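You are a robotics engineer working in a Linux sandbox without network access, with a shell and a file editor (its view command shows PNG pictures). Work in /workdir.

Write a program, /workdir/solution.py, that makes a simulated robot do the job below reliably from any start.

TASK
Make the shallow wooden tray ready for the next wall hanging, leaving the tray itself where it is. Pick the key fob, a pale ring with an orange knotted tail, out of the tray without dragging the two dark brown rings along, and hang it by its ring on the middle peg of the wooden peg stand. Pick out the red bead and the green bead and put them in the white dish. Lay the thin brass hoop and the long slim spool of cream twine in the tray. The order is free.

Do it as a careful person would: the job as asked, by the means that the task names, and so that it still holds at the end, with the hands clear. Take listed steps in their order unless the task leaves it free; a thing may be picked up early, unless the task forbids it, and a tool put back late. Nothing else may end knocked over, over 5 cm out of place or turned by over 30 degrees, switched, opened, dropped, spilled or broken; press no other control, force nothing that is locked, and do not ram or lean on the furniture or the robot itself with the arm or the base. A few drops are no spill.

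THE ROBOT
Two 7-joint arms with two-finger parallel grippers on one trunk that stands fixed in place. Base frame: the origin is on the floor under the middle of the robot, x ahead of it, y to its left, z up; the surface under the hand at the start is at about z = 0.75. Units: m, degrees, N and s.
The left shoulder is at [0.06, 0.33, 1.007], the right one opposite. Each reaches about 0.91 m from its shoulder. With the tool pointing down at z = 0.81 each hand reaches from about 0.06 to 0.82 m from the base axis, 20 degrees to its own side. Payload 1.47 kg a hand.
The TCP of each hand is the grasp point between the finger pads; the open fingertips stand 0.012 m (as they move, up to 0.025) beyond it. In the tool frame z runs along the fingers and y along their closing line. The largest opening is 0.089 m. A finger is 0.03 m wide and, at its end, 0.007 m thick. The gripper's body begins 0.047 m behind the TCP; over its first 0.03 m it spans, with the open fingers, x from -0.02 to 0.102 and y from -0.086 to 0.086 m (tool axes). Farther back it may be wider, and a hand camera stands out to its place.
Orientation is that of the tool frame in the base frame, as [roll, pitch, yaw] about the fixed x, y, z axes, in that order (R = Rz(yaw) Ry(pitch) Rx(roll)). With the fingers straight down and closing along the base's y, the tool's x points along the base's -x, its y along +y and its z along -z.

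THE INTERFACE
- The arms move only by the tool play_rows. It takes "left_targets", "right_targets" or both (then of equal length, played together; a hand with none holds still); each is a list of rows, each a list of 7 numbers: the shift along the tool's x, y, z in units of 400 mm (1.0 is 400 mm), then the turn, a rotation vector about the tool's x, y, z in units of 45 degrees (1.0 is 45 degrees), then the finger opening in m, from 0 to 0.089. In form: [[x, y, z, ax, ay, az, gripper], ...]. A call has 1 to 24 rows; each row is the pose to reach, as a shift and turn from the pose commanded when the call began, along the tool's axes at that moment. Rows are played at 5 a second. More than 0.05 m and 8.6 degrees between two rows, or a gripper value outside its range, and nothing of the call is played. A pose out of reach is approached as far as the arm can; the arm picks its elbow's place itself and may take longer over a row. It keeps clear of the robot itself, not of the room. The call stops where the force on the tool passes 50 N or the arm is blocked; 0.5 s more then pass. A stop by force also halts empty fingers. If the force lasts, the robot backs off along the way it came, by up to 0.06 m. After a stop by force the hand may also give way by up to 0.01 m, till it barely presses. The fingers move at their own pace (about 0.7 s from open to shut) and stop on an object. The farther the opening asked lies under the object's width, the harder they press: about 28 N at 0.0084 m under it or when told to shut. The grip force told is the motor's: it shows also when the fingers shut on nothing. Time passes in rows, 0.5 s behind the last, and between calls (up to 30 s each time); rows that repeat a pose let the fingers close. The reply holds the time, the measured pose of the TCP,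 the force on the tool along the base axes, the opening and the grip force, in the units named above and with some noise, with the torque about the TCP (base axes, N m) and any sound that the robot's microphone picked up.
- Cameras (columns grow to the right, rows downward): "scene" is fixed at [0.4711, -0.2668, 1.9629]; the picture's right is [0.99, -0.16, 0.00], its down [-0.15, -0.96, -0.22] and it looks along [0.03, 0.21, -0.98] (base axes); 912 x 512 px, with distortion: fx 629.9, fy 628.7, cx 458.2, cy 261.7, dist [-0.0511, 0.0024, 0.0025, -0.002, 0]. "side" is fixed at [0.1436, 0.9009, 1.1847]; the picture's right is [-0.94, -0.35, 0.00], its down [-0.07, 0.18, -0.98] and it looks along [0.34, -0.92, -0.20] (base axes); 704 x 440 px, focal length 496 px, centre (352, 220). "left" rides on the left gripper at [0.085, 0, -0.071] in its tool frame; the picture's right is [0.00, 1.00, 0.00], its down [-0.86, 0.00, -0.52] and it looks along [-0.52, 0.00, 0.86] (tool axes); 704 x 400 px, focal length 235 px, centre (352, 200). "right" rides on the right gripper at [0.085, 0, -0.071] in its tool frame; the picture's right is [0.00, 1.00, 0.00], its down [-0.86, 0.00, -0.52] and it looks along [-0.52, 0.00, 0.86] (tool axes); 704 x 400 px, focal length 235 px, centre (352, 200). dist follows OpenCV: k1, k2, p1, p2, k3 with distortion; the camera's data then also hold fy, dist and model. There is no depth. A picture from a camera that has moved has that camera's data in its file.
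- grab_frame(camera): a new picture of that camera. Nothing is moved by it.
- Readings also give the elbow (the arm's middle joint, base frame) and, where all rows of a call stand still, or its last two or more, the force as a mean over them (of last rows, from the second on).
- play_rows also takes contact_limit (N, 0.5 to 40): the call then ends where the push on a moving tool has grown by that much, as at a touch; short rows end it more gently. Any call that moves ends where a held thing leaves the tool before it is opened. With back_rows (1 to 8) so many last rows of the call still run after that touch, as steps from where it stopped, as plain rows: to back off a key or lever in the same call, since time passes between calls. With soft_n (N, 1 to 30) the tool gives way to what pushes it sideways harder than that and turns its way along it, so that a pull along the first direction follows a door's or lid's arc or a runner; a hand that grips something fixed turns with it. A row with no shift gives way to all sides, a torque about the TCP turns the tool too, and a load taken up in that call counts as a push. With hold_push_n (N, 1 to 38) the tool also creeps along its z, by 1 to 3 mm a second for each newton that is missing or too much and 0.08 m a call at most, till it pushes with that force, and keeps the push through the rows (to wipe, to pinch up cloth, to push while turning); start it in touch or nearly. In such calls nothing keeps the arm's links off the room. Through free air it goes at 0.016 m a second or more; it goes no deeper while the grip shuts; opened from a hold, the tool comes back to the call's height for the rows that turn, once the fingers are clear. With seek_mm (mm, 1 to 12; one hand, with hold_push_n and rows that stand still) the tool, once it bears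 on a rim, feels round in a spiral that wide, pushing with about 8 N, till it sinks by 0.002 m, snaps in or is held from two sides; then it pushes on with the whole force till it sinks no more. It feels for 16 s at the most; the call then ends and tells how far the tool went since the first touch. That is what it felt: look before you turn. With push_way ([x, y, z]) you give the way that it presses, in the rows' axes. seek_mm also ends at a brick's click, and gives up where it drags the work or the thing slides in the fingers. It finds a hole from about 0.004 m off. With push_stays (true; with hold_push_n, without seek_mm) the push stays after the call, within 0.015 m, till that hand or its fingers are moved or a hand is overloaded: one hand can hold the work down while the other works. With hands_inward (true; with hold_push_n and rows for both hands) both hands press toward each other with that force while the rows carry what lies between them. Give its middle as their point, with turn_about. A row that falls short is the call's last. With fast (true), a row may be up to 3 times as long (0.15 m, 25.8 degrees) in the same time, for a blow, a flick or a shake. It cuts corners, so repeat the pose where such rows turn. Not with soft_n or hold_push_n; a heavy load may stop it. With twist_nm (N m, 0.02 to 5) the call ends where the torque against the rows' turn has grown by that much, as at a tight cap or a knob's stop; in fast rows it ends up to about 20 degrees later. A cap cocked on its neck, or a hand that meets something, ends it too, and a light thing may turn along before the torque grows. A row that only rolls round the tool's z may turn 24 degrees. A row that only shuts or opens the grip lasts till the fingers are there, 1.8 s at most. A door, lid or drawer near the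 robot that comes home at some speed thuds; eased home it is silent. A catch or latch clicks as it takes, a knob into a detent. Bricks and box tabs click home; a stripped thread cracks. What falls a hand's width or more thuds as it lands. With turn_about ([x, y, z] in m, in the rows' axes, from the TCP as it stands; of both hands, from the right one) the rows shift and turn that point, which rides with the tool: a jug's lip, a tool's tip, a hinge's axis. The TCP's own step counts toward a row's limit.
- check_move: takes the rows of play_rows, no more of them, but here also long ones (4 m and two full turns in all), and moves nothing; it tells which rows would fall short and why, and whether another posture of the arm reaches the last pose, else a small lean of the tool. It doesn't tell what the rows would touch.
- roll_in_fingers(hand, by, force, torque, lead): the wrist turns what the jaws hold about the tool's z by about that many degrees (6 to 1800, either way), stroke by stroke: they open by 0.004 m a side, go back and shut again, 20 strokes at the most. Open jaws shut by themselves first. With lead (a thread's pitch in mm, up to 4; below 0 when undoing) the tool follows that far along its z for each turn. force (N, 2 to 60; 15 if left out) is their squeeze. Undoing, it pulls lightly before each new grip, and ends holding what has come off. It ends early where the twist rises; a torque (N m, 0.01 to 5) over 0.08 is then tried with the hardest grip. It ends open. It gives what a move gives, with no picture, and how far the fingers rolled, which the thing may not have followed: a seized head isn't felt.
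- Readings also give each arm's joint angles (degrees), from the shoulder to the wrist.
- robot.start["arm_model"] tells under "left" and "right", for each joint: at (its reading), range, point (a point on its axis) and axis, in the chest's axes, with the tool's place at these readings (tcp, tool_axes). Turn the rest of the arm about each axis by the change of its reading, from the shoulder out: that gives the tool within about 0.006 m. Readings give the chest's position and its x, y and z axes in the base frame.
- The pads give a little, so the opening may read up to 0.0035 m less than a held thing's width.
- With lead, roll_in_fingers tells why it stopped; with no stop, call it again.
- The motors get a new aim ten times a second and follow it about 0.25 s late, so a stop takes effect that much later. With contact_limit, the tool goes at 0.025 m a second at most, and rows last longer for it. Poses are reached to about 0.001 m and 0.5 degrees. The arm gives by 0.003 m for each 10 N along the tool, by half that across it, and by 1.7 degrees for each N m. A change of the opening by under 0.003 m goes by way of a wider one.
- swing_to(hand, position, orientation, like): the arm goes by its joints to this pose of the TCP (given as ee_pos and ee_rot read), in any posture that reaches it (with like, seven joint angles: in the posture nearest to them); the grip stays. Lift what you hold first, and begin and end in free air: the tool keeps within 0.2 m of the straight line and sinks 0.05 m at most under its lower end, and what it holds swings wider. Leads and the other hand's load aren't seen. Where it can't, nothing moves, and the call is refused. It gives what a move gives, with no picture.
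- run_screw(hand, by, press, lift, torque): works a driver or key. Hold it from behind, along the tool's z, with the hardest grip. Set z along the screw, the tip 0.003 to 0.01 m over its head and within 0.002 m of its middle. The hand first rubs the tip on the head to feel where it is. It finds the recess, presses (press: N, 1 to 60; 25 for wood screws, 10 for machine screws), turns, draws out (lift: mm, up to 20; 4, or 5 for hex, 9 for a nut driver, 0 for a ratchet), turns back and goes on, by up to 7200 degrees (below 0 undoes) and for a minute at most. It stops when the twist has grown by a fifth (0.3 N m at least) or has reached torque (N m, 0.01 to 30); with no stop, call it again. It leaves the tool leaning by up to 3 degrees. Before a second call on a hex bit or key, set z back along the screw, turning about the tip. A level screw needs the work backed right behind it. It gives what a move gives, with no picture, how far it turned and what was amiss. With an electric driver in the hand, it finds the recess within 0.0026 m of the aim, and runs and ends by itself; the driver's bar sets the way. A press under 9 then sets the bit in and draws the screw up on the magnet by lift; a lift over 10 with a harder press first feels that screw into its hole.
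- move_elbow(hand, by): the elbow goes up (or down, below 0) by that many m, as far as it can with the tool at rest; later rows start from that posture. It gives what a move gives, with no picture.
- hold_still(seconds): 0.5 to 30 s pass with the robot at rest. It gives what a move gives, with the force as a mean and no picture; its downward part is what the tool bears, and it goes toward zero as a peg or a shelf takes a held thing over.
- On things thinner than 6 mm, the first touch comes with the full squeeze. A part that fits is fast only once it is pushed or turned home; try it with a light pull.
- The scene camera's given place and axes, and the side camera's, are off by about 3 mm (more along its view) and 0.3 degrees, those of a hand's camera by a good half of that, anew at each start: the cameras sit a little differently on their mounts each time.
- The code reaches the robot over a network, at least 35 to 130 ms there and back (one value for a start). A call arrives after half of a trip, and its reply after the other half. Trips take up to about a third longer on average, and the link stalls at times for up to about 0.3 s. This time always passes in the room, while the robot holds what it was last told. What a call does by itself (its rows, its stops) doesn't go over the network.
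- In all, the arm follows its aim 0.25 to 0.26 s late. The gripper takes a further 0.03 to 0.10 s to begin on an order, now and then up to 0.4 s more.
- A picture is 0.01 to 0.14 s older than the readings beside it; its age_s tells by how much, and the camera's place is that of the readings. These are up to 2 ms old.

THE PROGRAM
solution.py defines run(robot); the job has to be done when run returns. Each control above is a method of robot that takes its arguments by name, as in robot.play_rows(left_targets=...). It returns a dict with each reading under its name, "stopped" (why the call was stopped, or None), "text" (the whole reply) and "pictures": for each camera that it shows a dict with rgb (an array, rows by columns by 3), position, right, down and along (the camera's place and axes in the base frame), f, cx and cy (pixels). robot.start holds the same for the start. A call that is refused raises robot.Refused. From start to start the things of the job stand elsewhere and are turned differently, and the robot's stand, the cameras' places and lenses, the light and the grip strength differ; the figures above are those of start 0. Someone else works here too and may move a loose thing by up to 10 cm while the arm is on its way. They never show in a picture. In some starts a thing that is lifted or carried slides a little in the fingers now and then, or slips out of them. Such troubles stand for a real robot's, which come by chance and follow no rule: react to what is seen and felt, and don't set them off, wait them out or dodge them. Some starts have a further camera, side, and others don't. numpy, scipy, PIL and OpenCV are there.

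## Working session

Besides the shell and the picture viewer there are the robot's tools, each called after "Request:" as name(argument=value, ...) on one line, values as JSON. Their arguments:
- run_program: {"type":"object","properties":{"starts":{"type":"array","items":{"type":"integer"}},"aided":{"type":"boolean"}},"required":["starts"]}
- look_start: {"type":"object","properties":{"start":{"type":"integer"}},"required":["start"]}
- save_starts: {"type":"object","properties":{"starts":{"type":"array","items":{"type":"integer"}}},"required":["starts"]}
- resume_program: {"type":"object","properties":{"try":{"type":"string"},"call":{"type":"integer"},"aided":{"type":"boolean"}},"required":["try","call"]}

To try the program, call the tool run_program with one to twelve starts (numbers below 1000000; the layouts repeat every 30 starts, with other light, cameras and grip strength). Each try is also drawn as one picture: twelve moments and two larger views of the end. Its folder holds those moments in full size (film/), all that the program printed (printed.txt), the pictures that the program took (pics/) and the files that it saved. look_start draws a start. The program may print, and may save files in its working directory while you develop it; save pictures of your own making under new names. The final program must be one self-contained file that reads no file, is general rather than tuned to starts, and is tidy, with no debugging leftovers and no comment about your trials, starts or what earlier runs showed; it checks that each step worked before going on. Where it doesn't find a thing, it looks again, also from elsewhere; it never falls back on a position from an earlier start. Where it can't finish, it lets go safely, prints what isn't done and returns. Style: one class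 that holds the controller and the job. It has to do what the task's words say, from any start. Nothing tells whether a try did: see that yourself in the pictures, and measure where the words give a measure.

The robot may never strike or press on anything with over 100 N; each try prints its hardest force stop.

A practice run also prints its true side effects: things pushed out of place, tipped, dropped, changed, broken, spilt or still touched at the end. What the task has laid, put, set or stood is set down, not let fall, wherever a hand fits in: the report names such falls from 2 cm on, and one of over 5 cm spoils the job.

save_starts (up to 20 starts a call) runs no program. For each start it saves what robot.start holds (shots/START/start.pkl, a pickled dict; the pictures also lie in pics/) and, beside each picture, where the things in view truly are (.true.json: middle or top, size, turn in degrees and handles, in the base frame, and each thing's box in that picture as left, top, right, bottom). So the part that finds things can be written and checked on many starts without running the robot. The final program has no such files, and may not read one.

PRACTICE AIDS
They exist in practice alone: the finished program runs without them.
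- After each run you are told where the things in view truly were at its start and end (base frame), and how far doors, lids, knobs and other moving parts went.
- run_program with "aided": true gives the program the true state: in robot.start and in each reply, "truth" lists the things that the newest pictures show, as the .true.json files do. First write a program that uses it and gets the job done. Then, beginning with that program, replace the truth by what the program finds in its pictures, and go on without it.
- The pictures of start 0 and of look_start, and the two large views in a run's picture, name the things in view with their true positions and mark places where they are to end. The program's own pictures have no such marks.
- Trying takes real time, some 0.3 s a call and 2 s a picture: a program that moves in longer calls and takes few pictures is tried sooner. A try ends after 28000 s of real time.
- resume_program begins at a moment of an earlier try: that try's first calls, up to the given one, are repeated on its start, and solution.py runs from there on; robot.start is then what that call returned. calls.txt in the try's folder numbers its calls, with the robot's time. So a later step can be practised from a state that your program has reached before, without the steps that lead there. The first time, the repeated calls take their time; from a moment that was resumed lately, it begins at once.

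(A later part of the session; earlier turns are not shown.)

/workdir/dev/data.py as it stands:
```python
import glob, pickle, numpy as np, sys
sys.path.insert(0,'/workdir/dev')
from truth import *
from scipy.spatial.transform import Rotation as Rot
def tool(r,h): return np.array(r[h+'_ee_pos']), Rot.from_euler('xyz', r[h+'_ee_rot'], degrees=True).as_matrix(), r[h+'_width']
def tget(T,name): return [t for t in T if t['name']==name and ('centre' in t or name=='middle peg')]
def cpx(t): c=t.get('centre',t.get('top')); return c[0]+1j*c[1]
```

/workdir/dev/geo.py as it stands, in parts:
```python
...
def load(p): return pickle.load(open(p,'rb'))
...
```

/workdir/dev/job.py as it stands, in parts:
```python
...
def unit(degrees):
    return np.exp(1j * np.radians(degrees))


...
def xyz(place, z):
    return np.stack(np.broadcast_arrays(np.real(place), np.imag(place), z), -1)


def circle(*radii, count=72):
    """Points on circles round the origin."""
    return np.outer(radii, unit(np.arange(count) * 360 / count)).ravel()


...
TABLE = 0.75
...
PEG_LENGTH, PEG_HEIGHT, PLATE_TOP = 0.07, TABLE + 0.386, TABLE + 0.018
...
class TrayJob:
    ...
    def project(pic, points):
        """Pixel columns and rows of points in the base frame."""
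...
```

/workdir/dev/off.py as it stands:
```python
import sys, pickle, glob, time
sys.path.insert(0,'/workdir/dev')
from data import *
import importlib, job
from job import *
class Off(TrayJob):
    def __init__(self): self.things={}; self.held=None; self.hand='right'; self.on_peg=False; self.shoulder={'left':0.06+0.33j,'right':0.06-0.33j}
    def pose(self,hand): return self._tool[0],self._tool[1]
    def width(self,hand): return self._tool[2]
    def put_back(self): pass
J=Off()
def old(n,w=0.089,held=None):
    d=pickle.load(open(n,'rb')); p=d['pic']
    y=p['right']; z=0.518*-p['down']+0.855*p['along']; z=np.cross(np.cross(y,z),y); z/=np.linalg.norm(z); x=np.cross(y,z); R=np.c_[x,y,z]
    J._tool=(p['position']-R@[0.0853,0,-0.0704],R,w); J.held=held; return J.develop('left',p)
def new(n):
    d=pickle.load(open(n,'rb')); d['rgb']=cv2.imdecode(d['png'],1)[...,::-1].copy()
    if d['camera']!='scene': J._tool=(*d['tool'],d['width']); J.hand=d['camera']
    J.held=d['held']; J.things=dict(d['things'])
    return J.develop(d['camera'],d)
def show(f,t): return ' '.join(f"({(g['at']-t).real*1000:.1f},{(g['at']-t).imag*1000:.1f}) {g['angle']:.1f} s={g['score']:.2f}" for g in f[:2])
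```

View /workdir/dev/m2.png

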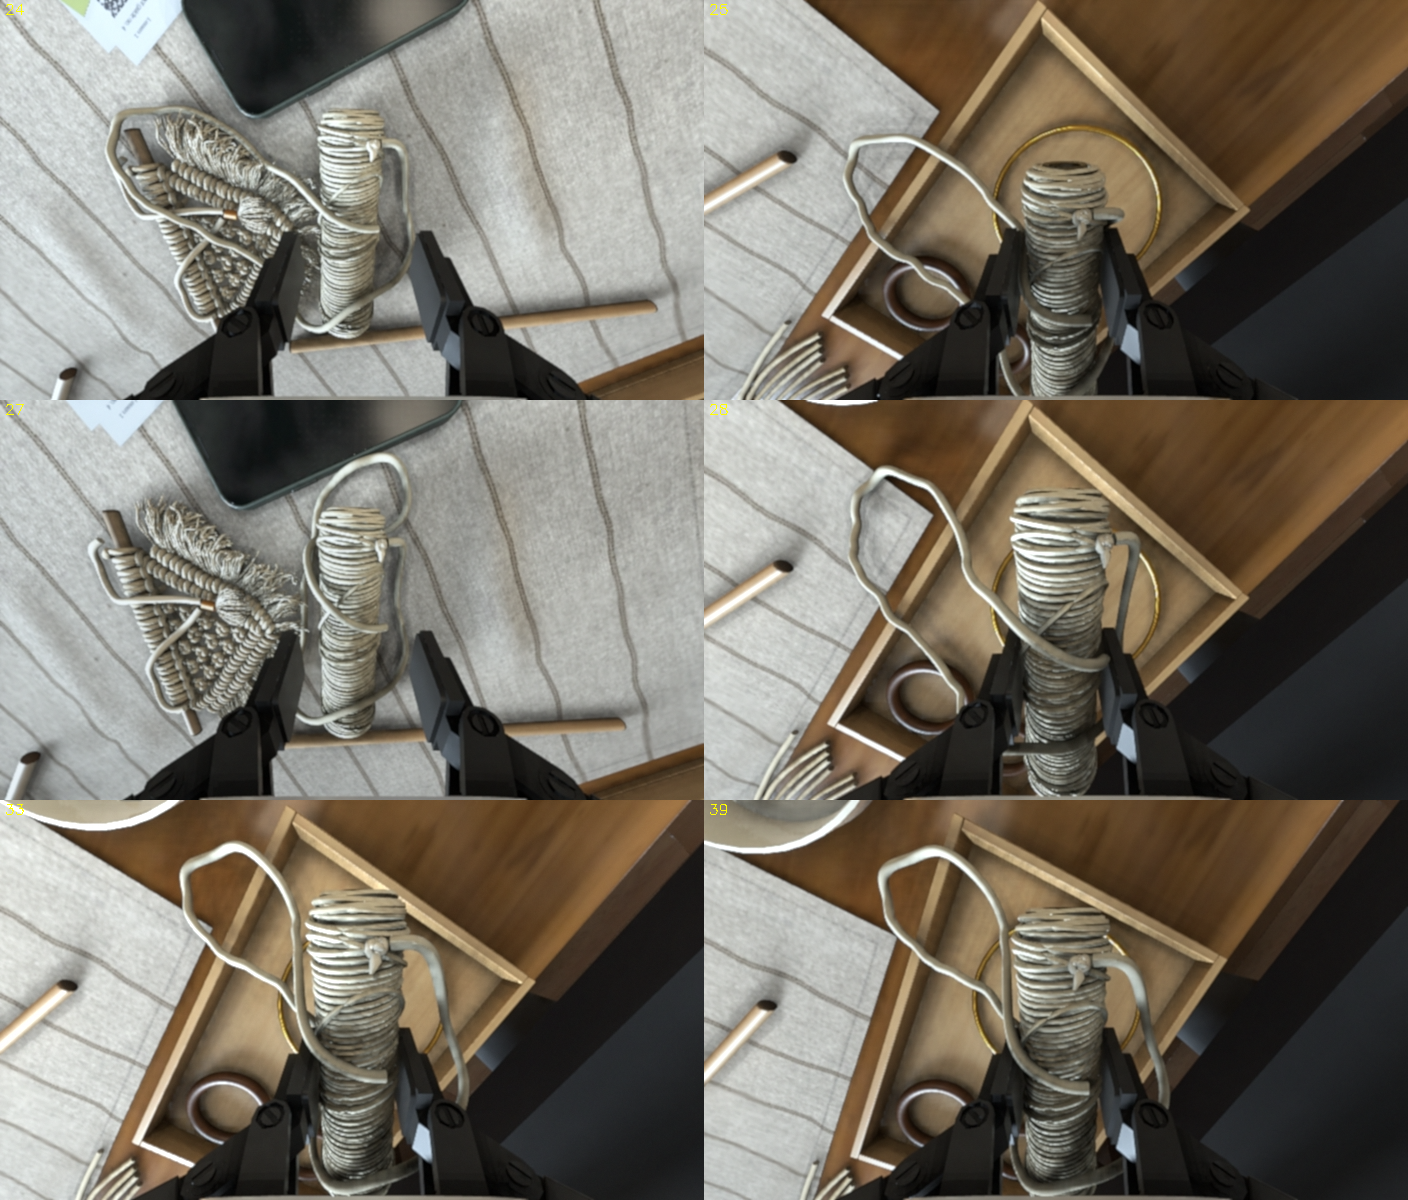

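View /workdir/dev/m1.png

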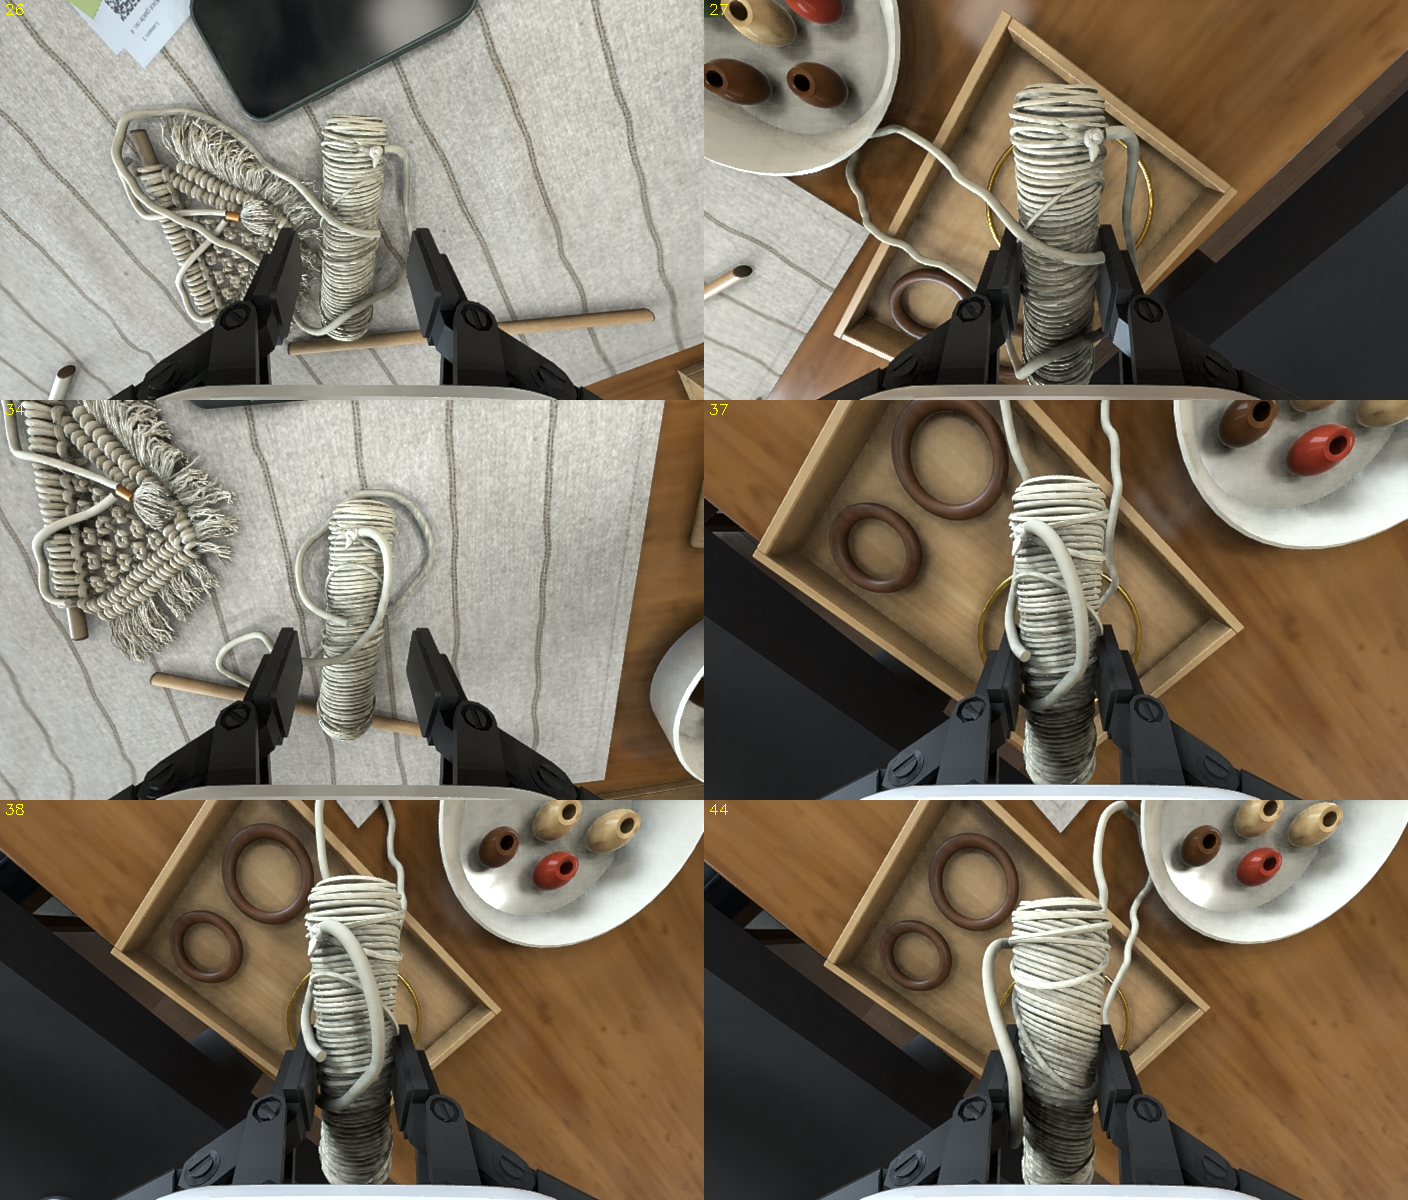

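```bash
cd /workdir/dev; cat > t11.py <<'EOF'
from off import *
import sys
def overlay(n, at, ang, col, im=None):
    pic=new(n)
    if im is None: im=cv2.resize(pic['rgb'][...,::-1],None,fx=2,fy=2,interpolation=cv2.INTER_CUBIC)
    low, high = TABLE + 0.361, TABLE + 0.406
    lines = [((0, -0.15, z), (0, 0.15, z)) for z in (low, high)]
    lines += [((x, -0.16, PLATE_TOP), (x, 0.16, PLATE_TOP)) for x in (-0.088, 0.072)]
    for s in (-1, 1):
        lines += [((0, s * 0.15, low), (0, s * 0.15, high)),((-0.088, s * 0.16, PLATE_TOP), (0.072, s * 0.16, PLATE_TOP)),((0, s * 0.136, PLATE_TOP), (0, s * 0.136, low)),((0.022, s * 0.114, PLATE_TOP), (0.022, s * 0.114, low))]
    for y in (-0.1,0,0.1): lines+=[((0,y,PEG_HEIGHT),(-0.07,y,PEG_HEIGHT))]
    for a,b in lines:
        v=np.linspace(a,b,12); P=xyz(at+(v[:,0]+1j*v[:,1])*unit(ang),v[:,2]); u,w=J.project(pic,P)
        for x,y in zip(u,w): cv2.circle(im,(int(2*x+1),int(2*y+1)),2,col,-1)
    return im
ims=[overlay(f'../runs/017_start1/v{n:03d}.pkl',0.758-0.13j,0,(255,0,0)) for n in (13,14)]
cv2.imwrite('m1.png',np.vstack(ims))
d=pickle.load(open('../runs/017_start1/v014.pkl','rb'))
for t in d['truth']:
    if 'peg' in t['name']: print(t)
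EOF
python3 t11.py
```

```text
{'name': 'middle peg', 'top': [0.725, -0.13, 1.138], 'size': [0.01, 0.066], 'yaw': -90.0}
{'name': 'peg stand', 'centre': [0.75, -0.13, 0.952], 'size': [0.32, 0.16, 0.405], 'yaw': -90.0, 'tilt': 0, 'foot_top_z': [0.75, 1.155]}
```

View /workdir/dev/m1.png

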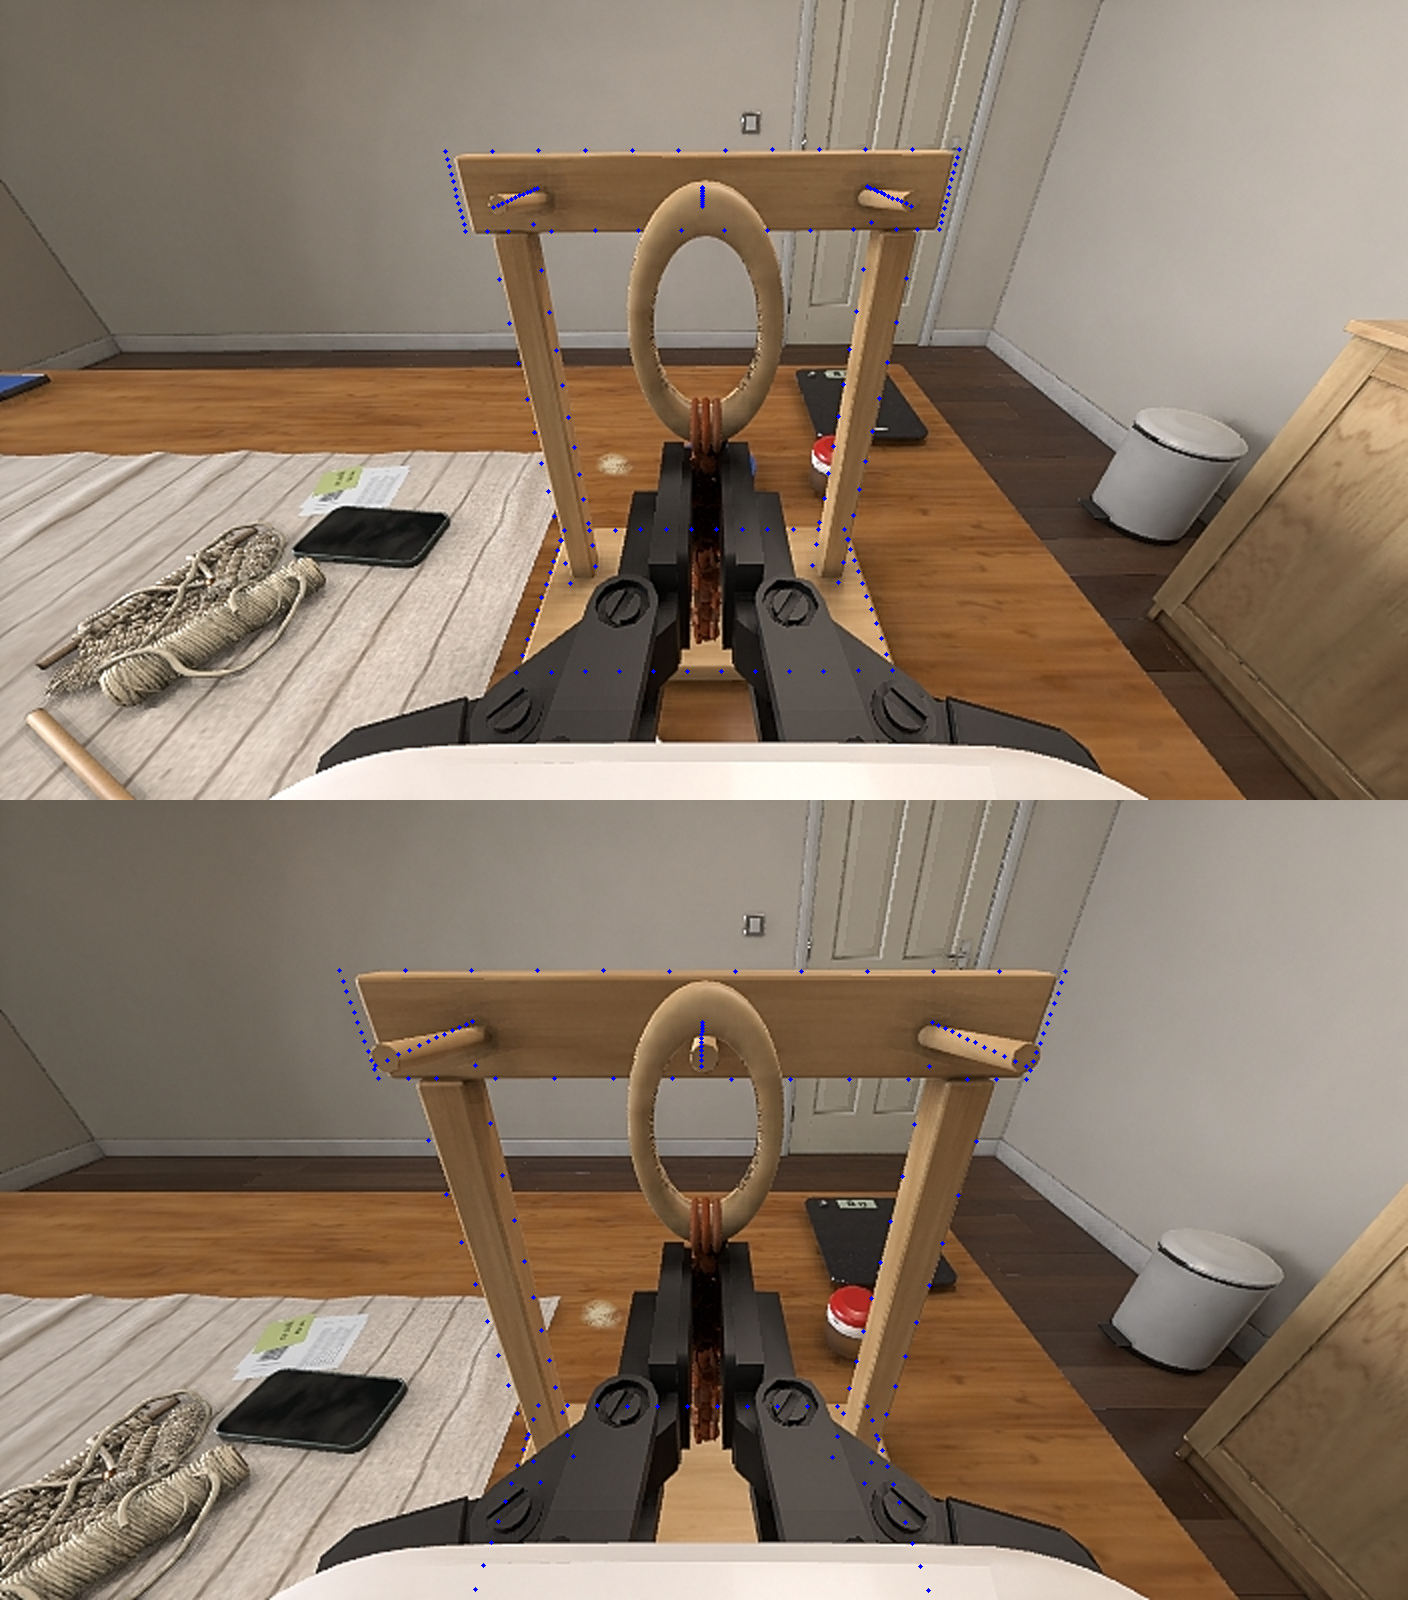

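```bash
cd /workdir/dev; wc -l job.py debug.py; sed -n 1,330p job.py
```

```text
  884 job.py
  102 debug.py
  986 total
"""Ready the tray: beads into the dish, key fob onto the middle peg, hoop and spool into the tray.

Places on the table are complex numbers x + iy in the base frame (m); angles are in degrees.
A hand's attitude is a heading (the way its camera side points) and a tilt (0 down, 90 level).
"""
import math

import cv2
import numpy as np
from scipy import ndimage, optimize, spatial
from scipy.spatial.transform import Rotation


def unit(degrees):
    return np.exp(1j * np.radians(degrees))


def bearing(way):
    return np.angle(way, deg=True)


def xyz(place, z):
    return np.stack(np.broadcast_arrays(np.real(place), np.imag(place), z), -1)


def circle(*radii, count=72):
    """Points on circles round the origin."""
    return np.outer(radii, unit(np.arange(count) * 360 / count)).ravel()


def grid(xs, ys):
    return np.add.outer(np.asarray(xs), 1j * np.asarray(ys)).ravel()


def rectangle(half, count=24):
    """Points on a rectangle round the origin: first its two sides along x, then the two along y."""
    along = np.linspace(-1, 1, count)
    return np.r_[grid(half[0] * along, (-half[1], half[1])), grid((-half[0], half[0]), half[1] * along)]


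def attitude(heading, tilt):
    return Rotation.from_euler('ZY', (heading, -tilt), degrees=True).as_matrix() @ np.diag([1, -1, -1])


def fingertip(opening):
    """How far the fingertips stand beyond the TCP: the fingers swing on links."""
    return math.sqrt(0.055 ** 2 - (opening / 2 - 0.009) ** 2) - 0.030


# Shapes of the things
TABLE = 0.75
FLOOR = TABLE + 0.005  # of the tray and of the dish
TRAY_OUTER, TRAY_INNER, TRAY_RIM = (0.125, 0.085), (0.119, 0.079), TABLE + 0.026
DISH_RADIUS, DISH_FLAT, DISH_RIM = 0.0825, 0.06, TABLE + 0.033
BEAD_RADIUS, HOOP_RADIUS, SPOOL_HALF, SPOOL_RADIUS = 0.012, 0.059, 0.0755, 0.019
RING_RADIUS, RING_TUBE, TAIL_WIDTH, TAIL_END = 0.024, 0.005, 0.0148, 0.112
DARK_RINGS = {'large ring': 0.0295, 'small ring': 0.024}
PEG_LENGTH, PEG_HEIGHT, PLATE_TOP = 0.07, TABLE + 0.386, TABLE + 0.018
OUTLINES = {
    'tray': np.r_[rectangle(TRAY_INNER, 80), rectangle(TRAY_OUTER, 80)],
    'dish': circle(DISH_FLAT, 0.07, DISH_RADIUS, count=120),
    'stand': rectangle((0.08, 0.16), 80) - 0.008,
    'red bead': circle(0.005, BEAD_RADIUS, count=16),
    'green bead': circle(0.005, BEAD_RADIUS, count=16),
    'fob': np.r_[circle(RING_RADIUS + RING_TUBE), rectangle((0.044, TAIL_WIDTH / 2)) - 0.068],
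    'hoop': circle(HOOP_RADIUS + 0.002),
    'spool': np.r_[grid(np.linspace(-1, 1, 24) * SPOOL_HALF, (-SPOOL_RADIUS, SPOOL_RADIUS)),
                   grid((-SPOOL_HALF, SPOOL_HALF), (-0.01, 0, 0.01))],
    **{name: circle(radius - RING_TUBE, radius + RING_TUBE) for name, radius in DARK_RINGS.items()}}

# How each kind is gripped: the opening before, the widths that tell of a good hold, the opening that
# lets it go, the TCP's height over the ground, the tilt, and where its middle may lie from the TCP.
# The hoop is held well only when its curve is wedged across the whole width of the pads.
GRIPS = {
    'bead': dict(opening=0.044, widths=(0.017, 0.028), release=0.032, height=0.029, tilt=0, offsets=(0,)),
    'fob': dict(opening=0.034, widths=(0.005, 0.018), release=0.04, height=0.0245, tilt=0, offsets=(0.048,)),
    'hoop': dict(opening=0.02, widths=(0.0061, 0.01), release=0.015, height=0.025, tilt=0,
                 offsets=(1j * HOOP_RADIUS, -1j * HOOP_RADIUS)),
    'spool': dict(opening=0.056, widths=(0.03, 0.043), release=0.05, height=0.035, tilt=15, offsets=(0,))}

# The match that counts as a sighting
SURE = {'tray': 0.55, 'dish': 0.55, 'stand': 0.4, 'ring': 0.45, 'bead': 0.55, 'fob': 0.58, 'hoop': 0.45, 'spool': 0.7}

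# The robot's places
HANDS = ('left', 'right')
CAMERA = np.array([0.085, 0, -0.071])
OPEN, WRIST_RANGE = 0.089, 160
CARRY, LOW_VIEW, HIGH_VIEW, OVERHEAD = TABLE + 0.078, TABLE + 0.115, TABLE + 0.24, TABLE + 0.35
REST = {'left': 0.38 + 0.44j, 'right': 0.38 - 0.44j}
LOOKOUTS = (0.4 - 0.25j, 0.42 + 0.25j, 0.3 + 0j)
WORK_MIDDLE, WORK_HALF = 0.55 + 0j, 0.6
ATTEMPTS = 8


def kind(name):
    return name.split()[-1]


class TrayJob:
    """Finds each thing with the hand cameras, moves it, and looks again until it lies where it should."""

    def __init__(self, robot):
        self.robot = robot
        self.reading = robot.start
        self.shoulder = {hand: complex(*robot.start['arm_model'][hand]['point'][0][:2]) for hand in HANDS}
        self.commanded = {hand: self.pose(hand) for hand in HANDS}
        self.opening = dict.fromkeys(HANDS, OPEN)
        self.hand = None  # the one that is away from its rest
        self.held = None  # what it holds, how, and where that was taken
        self.things = {}  # last known poses
        self.on_peg = False
        self.overview = [self.develop(hand, robot.start['pictures'][hand]) for hand in HANDS]

    # ------------------------------------------------------------------ the job

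    def run(self):
        steps = ('red bead', 'green bead', 'fob', 'hoop', 'spool')
        try:
            self.survey()
            undone = [name for name in steps if not self.put_away(name)]
            undone += [name for name in reversed(steps) if name not in undone and not self.put_away(name)]
            self.use(None)
        except (RuntimeError, self.robot.Refused) as trouble:
            print(f'The job is not done: {trouble}.')
        else:
            print(f"Not in its place: {', '.join(undone)}." if undone else 'All is in its place.')

    def survey(self):
        """Turn both hands to their rests, and find the stand, the tray and the dish."""
        for hand in HANDS:
            self.move(hand, REST[hand], OVERHEAD, 0, 15)
        stand = self.find_stand(self.overview, 0.7 + 0j, 0.36)[0]
        for lookout in LOOKOUTS:
            if stand['score'] > 0.7 * SURE['stand']:
                break
            self.travel(self.use(self.nearer_hand(lookout)), lookout, OVERHEAD, 0, 60)
            stand = self.find_stand([self.look(self.hand)], 0.7 + 0j, 0.36)[0]
        self.things['stand'] = stand
        for name in ('dish', 'tray'):
            self.locate(name)

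    def put_away(self, name):
        """Bring a thing to its place, unless it is seen there. Tells whether it is there."""
        for attempt in range(ATTEMPTS + 1):
            try:
                if not self.held and self.is_in_place(name):
                    return True
                if attempt < ATTEMPTS:
                    if not self.held:
                        self.pick(name)
                    {'bead': self.lay_in_dish, 'fob': self.hang}.get(kind(name), self.lay_in_tray)()
            except LookupError as trouble:
                print(f'{name}: {trouble}.')
                break
            except (RuntimeError, self.robot.Refused) as trouble:
                print(f'{name}: {trouble}.')
                self.back_off()
        if self.held:
            self.put_back()
        return False

    def is_in_place(self, name):
        if name == 'fob':
            self.on_peg = self.on_peg and self.fob_hangs()
            if self.on_peg:
                return True
        self.locate(name)
        if kind(name) == 'bead':
            return abs(self.things[name]['at'] - self.things['dish']['at']) < DISH_FLAT + 0.005
        return name != 'fob' and self.inside('tray', self.outline(name), TRAY_OUTER).all()

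    def pick(self, name):
        grip = GRIPS[kind(name)]
        hand = self.use(self.hand_for(name, self.things[name]['at']))
        heading, offset = self.plan_grasp(name)
        self.opening[hand] = grip['opening']
        self.travel(hand, self.things[name]['at'] - offset * unit(heading), CARRY, heading, grip['tilt'])
        if not self.spot(name, self.look(hand), self.things[name]['at'], 0.02):
            raise RuntimeError('no longer where it was seen')
        if kind(name) in ('fob', 'spool'):
            heading, offset = self.plan_grasp(name, heading)
        place = self.things[name]['at'] - offset * unit(heading)
        self.move(hand, place, CARRY, heading, grip['tilt'])

        z, flat = self.ground(place) + grip['height'], name in ('fob', 'hoop')
        reached = self.lower(hand, z - 0.008 * flat)
        if reached > z + 0.006:
            raise RuntimeError('the fingers met something on the way down')
        if name == 'hoop':
            self.move(hand, z=reached - 0.0015, still=2)
        self.set_opening(hand, 0)
        self.held = dict(name=name, offset=offset, angle=self.things[name]['angle'] - heading,
                         taken=(place, heading, grip['tilt']))
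        del self.things[name]
        self.check_hold()
        self.move(hand, place, self.carry_height(), heading, grip['tilt'], step=0.012, still=0)

    def lay_in_dish(self):
        pic = self.look_before_laying('dish', lambda z: self.view(self.things['dish']['at'], z, tilt=30))
        line = np.arange(-0.048, 0.049, 0.004)
        middles = self.things['dish']['at'] + grid(line, line)[abs(grid(line, line)) < DISH_FLAT - BEAD_RADIUS]
        self.set_down(*self.plan_spot(middles, self.dish_contents(pic), 0.01), GRIPS['bead']['tilt'])

    def lay_in_tray(self):
        tilt = GRIPS[self.held['name']]['tilt']

        def plan():
            tray = self.things['tray']
            middles = grid(np.arange(-0.06, 0.061, 0.003), np.arange(-0.03, 0.031, 0.003))
            return self.plan_spot(tray['at'] + middles * unit(tray['angle']), [], 0.009)

        def look_down(z):
            place, heading = plan()
            self.travel(self.hand, place, z, heading, tilt)
            return self.look(self.hand)

        pic = self.look_before_laying('tray', look_down)
        self.find_rings(pic)
        self.measure_hold(pic)
        self.set_down(*plan(), tilt)

    def look_before_laying(self, name, look_from):
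        """Make sure of where a vessel stands, from as low as will do."""
        for z in (self.carry_height(), LOW_VIEW, HIGH_VIEW):
            pic, known = look_from(z), self.things[name]['at']
            if self.spot(name, pic, known, 0.12) and abs(self.things[name]['at'] - known) < 0.015:
                return pic
        self.put_back()
        self.locate(name)
        raise RuntimeError(f'the {name} was not where it had been seen')

    def set_down(self, place, heading, tilt, leeway=0.012):
        """Lower the held thing until it rests, let go and rise."""
        hand, grip = self.hand, GRIPS[kind(self.held['name'])]
        self.travel(hand, place, self.carry_height(), heading, tilt, still=0)
        z = self.ground(place) + grip['height']
        if self.lower(hand, z - 0.008) > z + leeway:
            raise RuntimeError('it came to rest too high')
        self.forget_hold()
        self.set_opening(hand, grip['release'])
        self.move(hand, place, CARRY, heading, tilt, step=0.012)

    def put_back(self):
        """Lay the held thing down where it was taken."""
        try:
            self.set_down(*self.held['taken'], leeway=math.inf)
        except RuntimeError as trouble:
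            print(f'While laying it back: {trouble}.')
            self.back_off()

    def hang(self):
        hand, stand = self.hand, self.things['stand']
        ring = np.array([self.held['offset'].real, 0, 0.021])

        def ring_to(gap, z=PEG_HEIGHT, **options):
            stand = self.things['stand']
            tcp = xyz(stand['at'] - gap * unit(stand['angle']), z) - attitude(stand['angle'], 90) @ ring
            return self.move(hand, complex(*tcp[:2]), tcp[2], stand['angle'], 90, **options)

        if self.stance(hand)[4] < 45:
            self.travel(hand, stand['at'] - 0.26 * unit(stand['angle']), CARRY, stand['angle'], 0)
        for gap, half in ((0.22, 0.13), (0.13, 0.02)):
            ring_to(gap, step=0.025, still=2)
            pic = self.look(hand)
            if not self.spot('stand', pic, self.things['stand']['at'], half):
                raise RuntimeError('the stand is not where it was seen')
            ring = self.find_held_ring(pic)
        ring_to(PEG_LENGTH + 0.025, step=0.015)
        if ring_to(0.028, step=0.004, contact_limit=2):
            raise RuntimeError('the ring bumped against the peg')
        if not ring_to(0.028, PEG_HEIGHT - 0.028, step=0.002, still=0, contact_limit=2):
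            ring_to(0.028)
            raise RuntimeError('the ring did not come to rest on the peg')
        self.held, self.on_peg = None, True
        self.things['fob'] = dict(at=self.things['stand']['at'] - 0.05 * unit(stand['angle']), angle=0)
        self.set_opening(hand, GRIPS['fob']['release'])
        ring_to(0.2, PEG_HEIGHT - 0.012, step=0.02)

    def fob_hangs(self):
        """Look from the front for the orange tail under the middle peg."""
        hand, stand = self.use('right'), self.things['stand']
        self.opening[hand] = OPEN
        self.travel(hand, stand['at'] - 0.22 * unit(stand['angle']), PEG_HEIGHT - 0.06, stand['angle'], 90)
        for _ in range(3):
            pic = self.look(hand)
            self.spot('stand', pic, self.things['stand']['at'], 0.12)
            if self.tail_under_peg(pic) > 0.6:
                return True
            self.move(hand, still=8)
        return False

    def back_off(self):
        """Draw the hand back from whatever it was at."""
        if self.hand:
            x, y, z, heading, tilt = self.stance(self.hand)
            if not self.held:
                self.set_opening(self.hand, max(self.opening[self.hand], self.width(self.hand) + 0.012))
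            if tilt > 45:
                self.move(self.hand, complex(x, y) - self.intrusion(complex(x, y), 0.2), step=0.015)
            else:
                self.move(self.hand, z=max(z, CARRY), step=0.012)

    # ------------------------------------------------------------------ what the hand holds

    def carry_height(self):
        """Just clear of the rims, so that what slips does not fall far."""
        return CARRY - 0.01 * (bool(self.held) and self.held['name'] == 'hoop')

    def check_hold(self):
        low, high = GRIPS[kind(self.held['name'])]['widths']
        if not low < self.width(self.hand) < high:
            self.forget_hold()
            raise RuntimeError('the fingers do not hold it')

    def forget_hold(self):
        """Note the held thing as lying under the hand."""
        x, y, _, heading, _ = self.stance(self.hand)
        self.things[self.held['name']] = dict(at=complex(x, y) + self.held['offset'] * unit(heading),
                                              angle=heading + self.held['angle'])
        self.held = None

    def measure_hold(self, pic):
        """See how the hoop or the spool lies in the fingers; lay it back for a new grip if it hangs askew."""
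        name = self.held['name']
        x, y, z, heading, _ = self.stance(self.hand)
        found = self.find(name, pic, complex(x, y) + self.held['offset'] * unit(heading), 0.03, z - GRIPS[name]['height'])
        if not found or found[0]['score'] < 0.8 * SURE[name]:
            self.put_back()
            raise RuntimeError('it did not lie level in the fingers')
        self.held.update(offset=(found[0]['at'] - complex(x, y)) / unit(heading), angle=found[0]['angle'] - heading)
```

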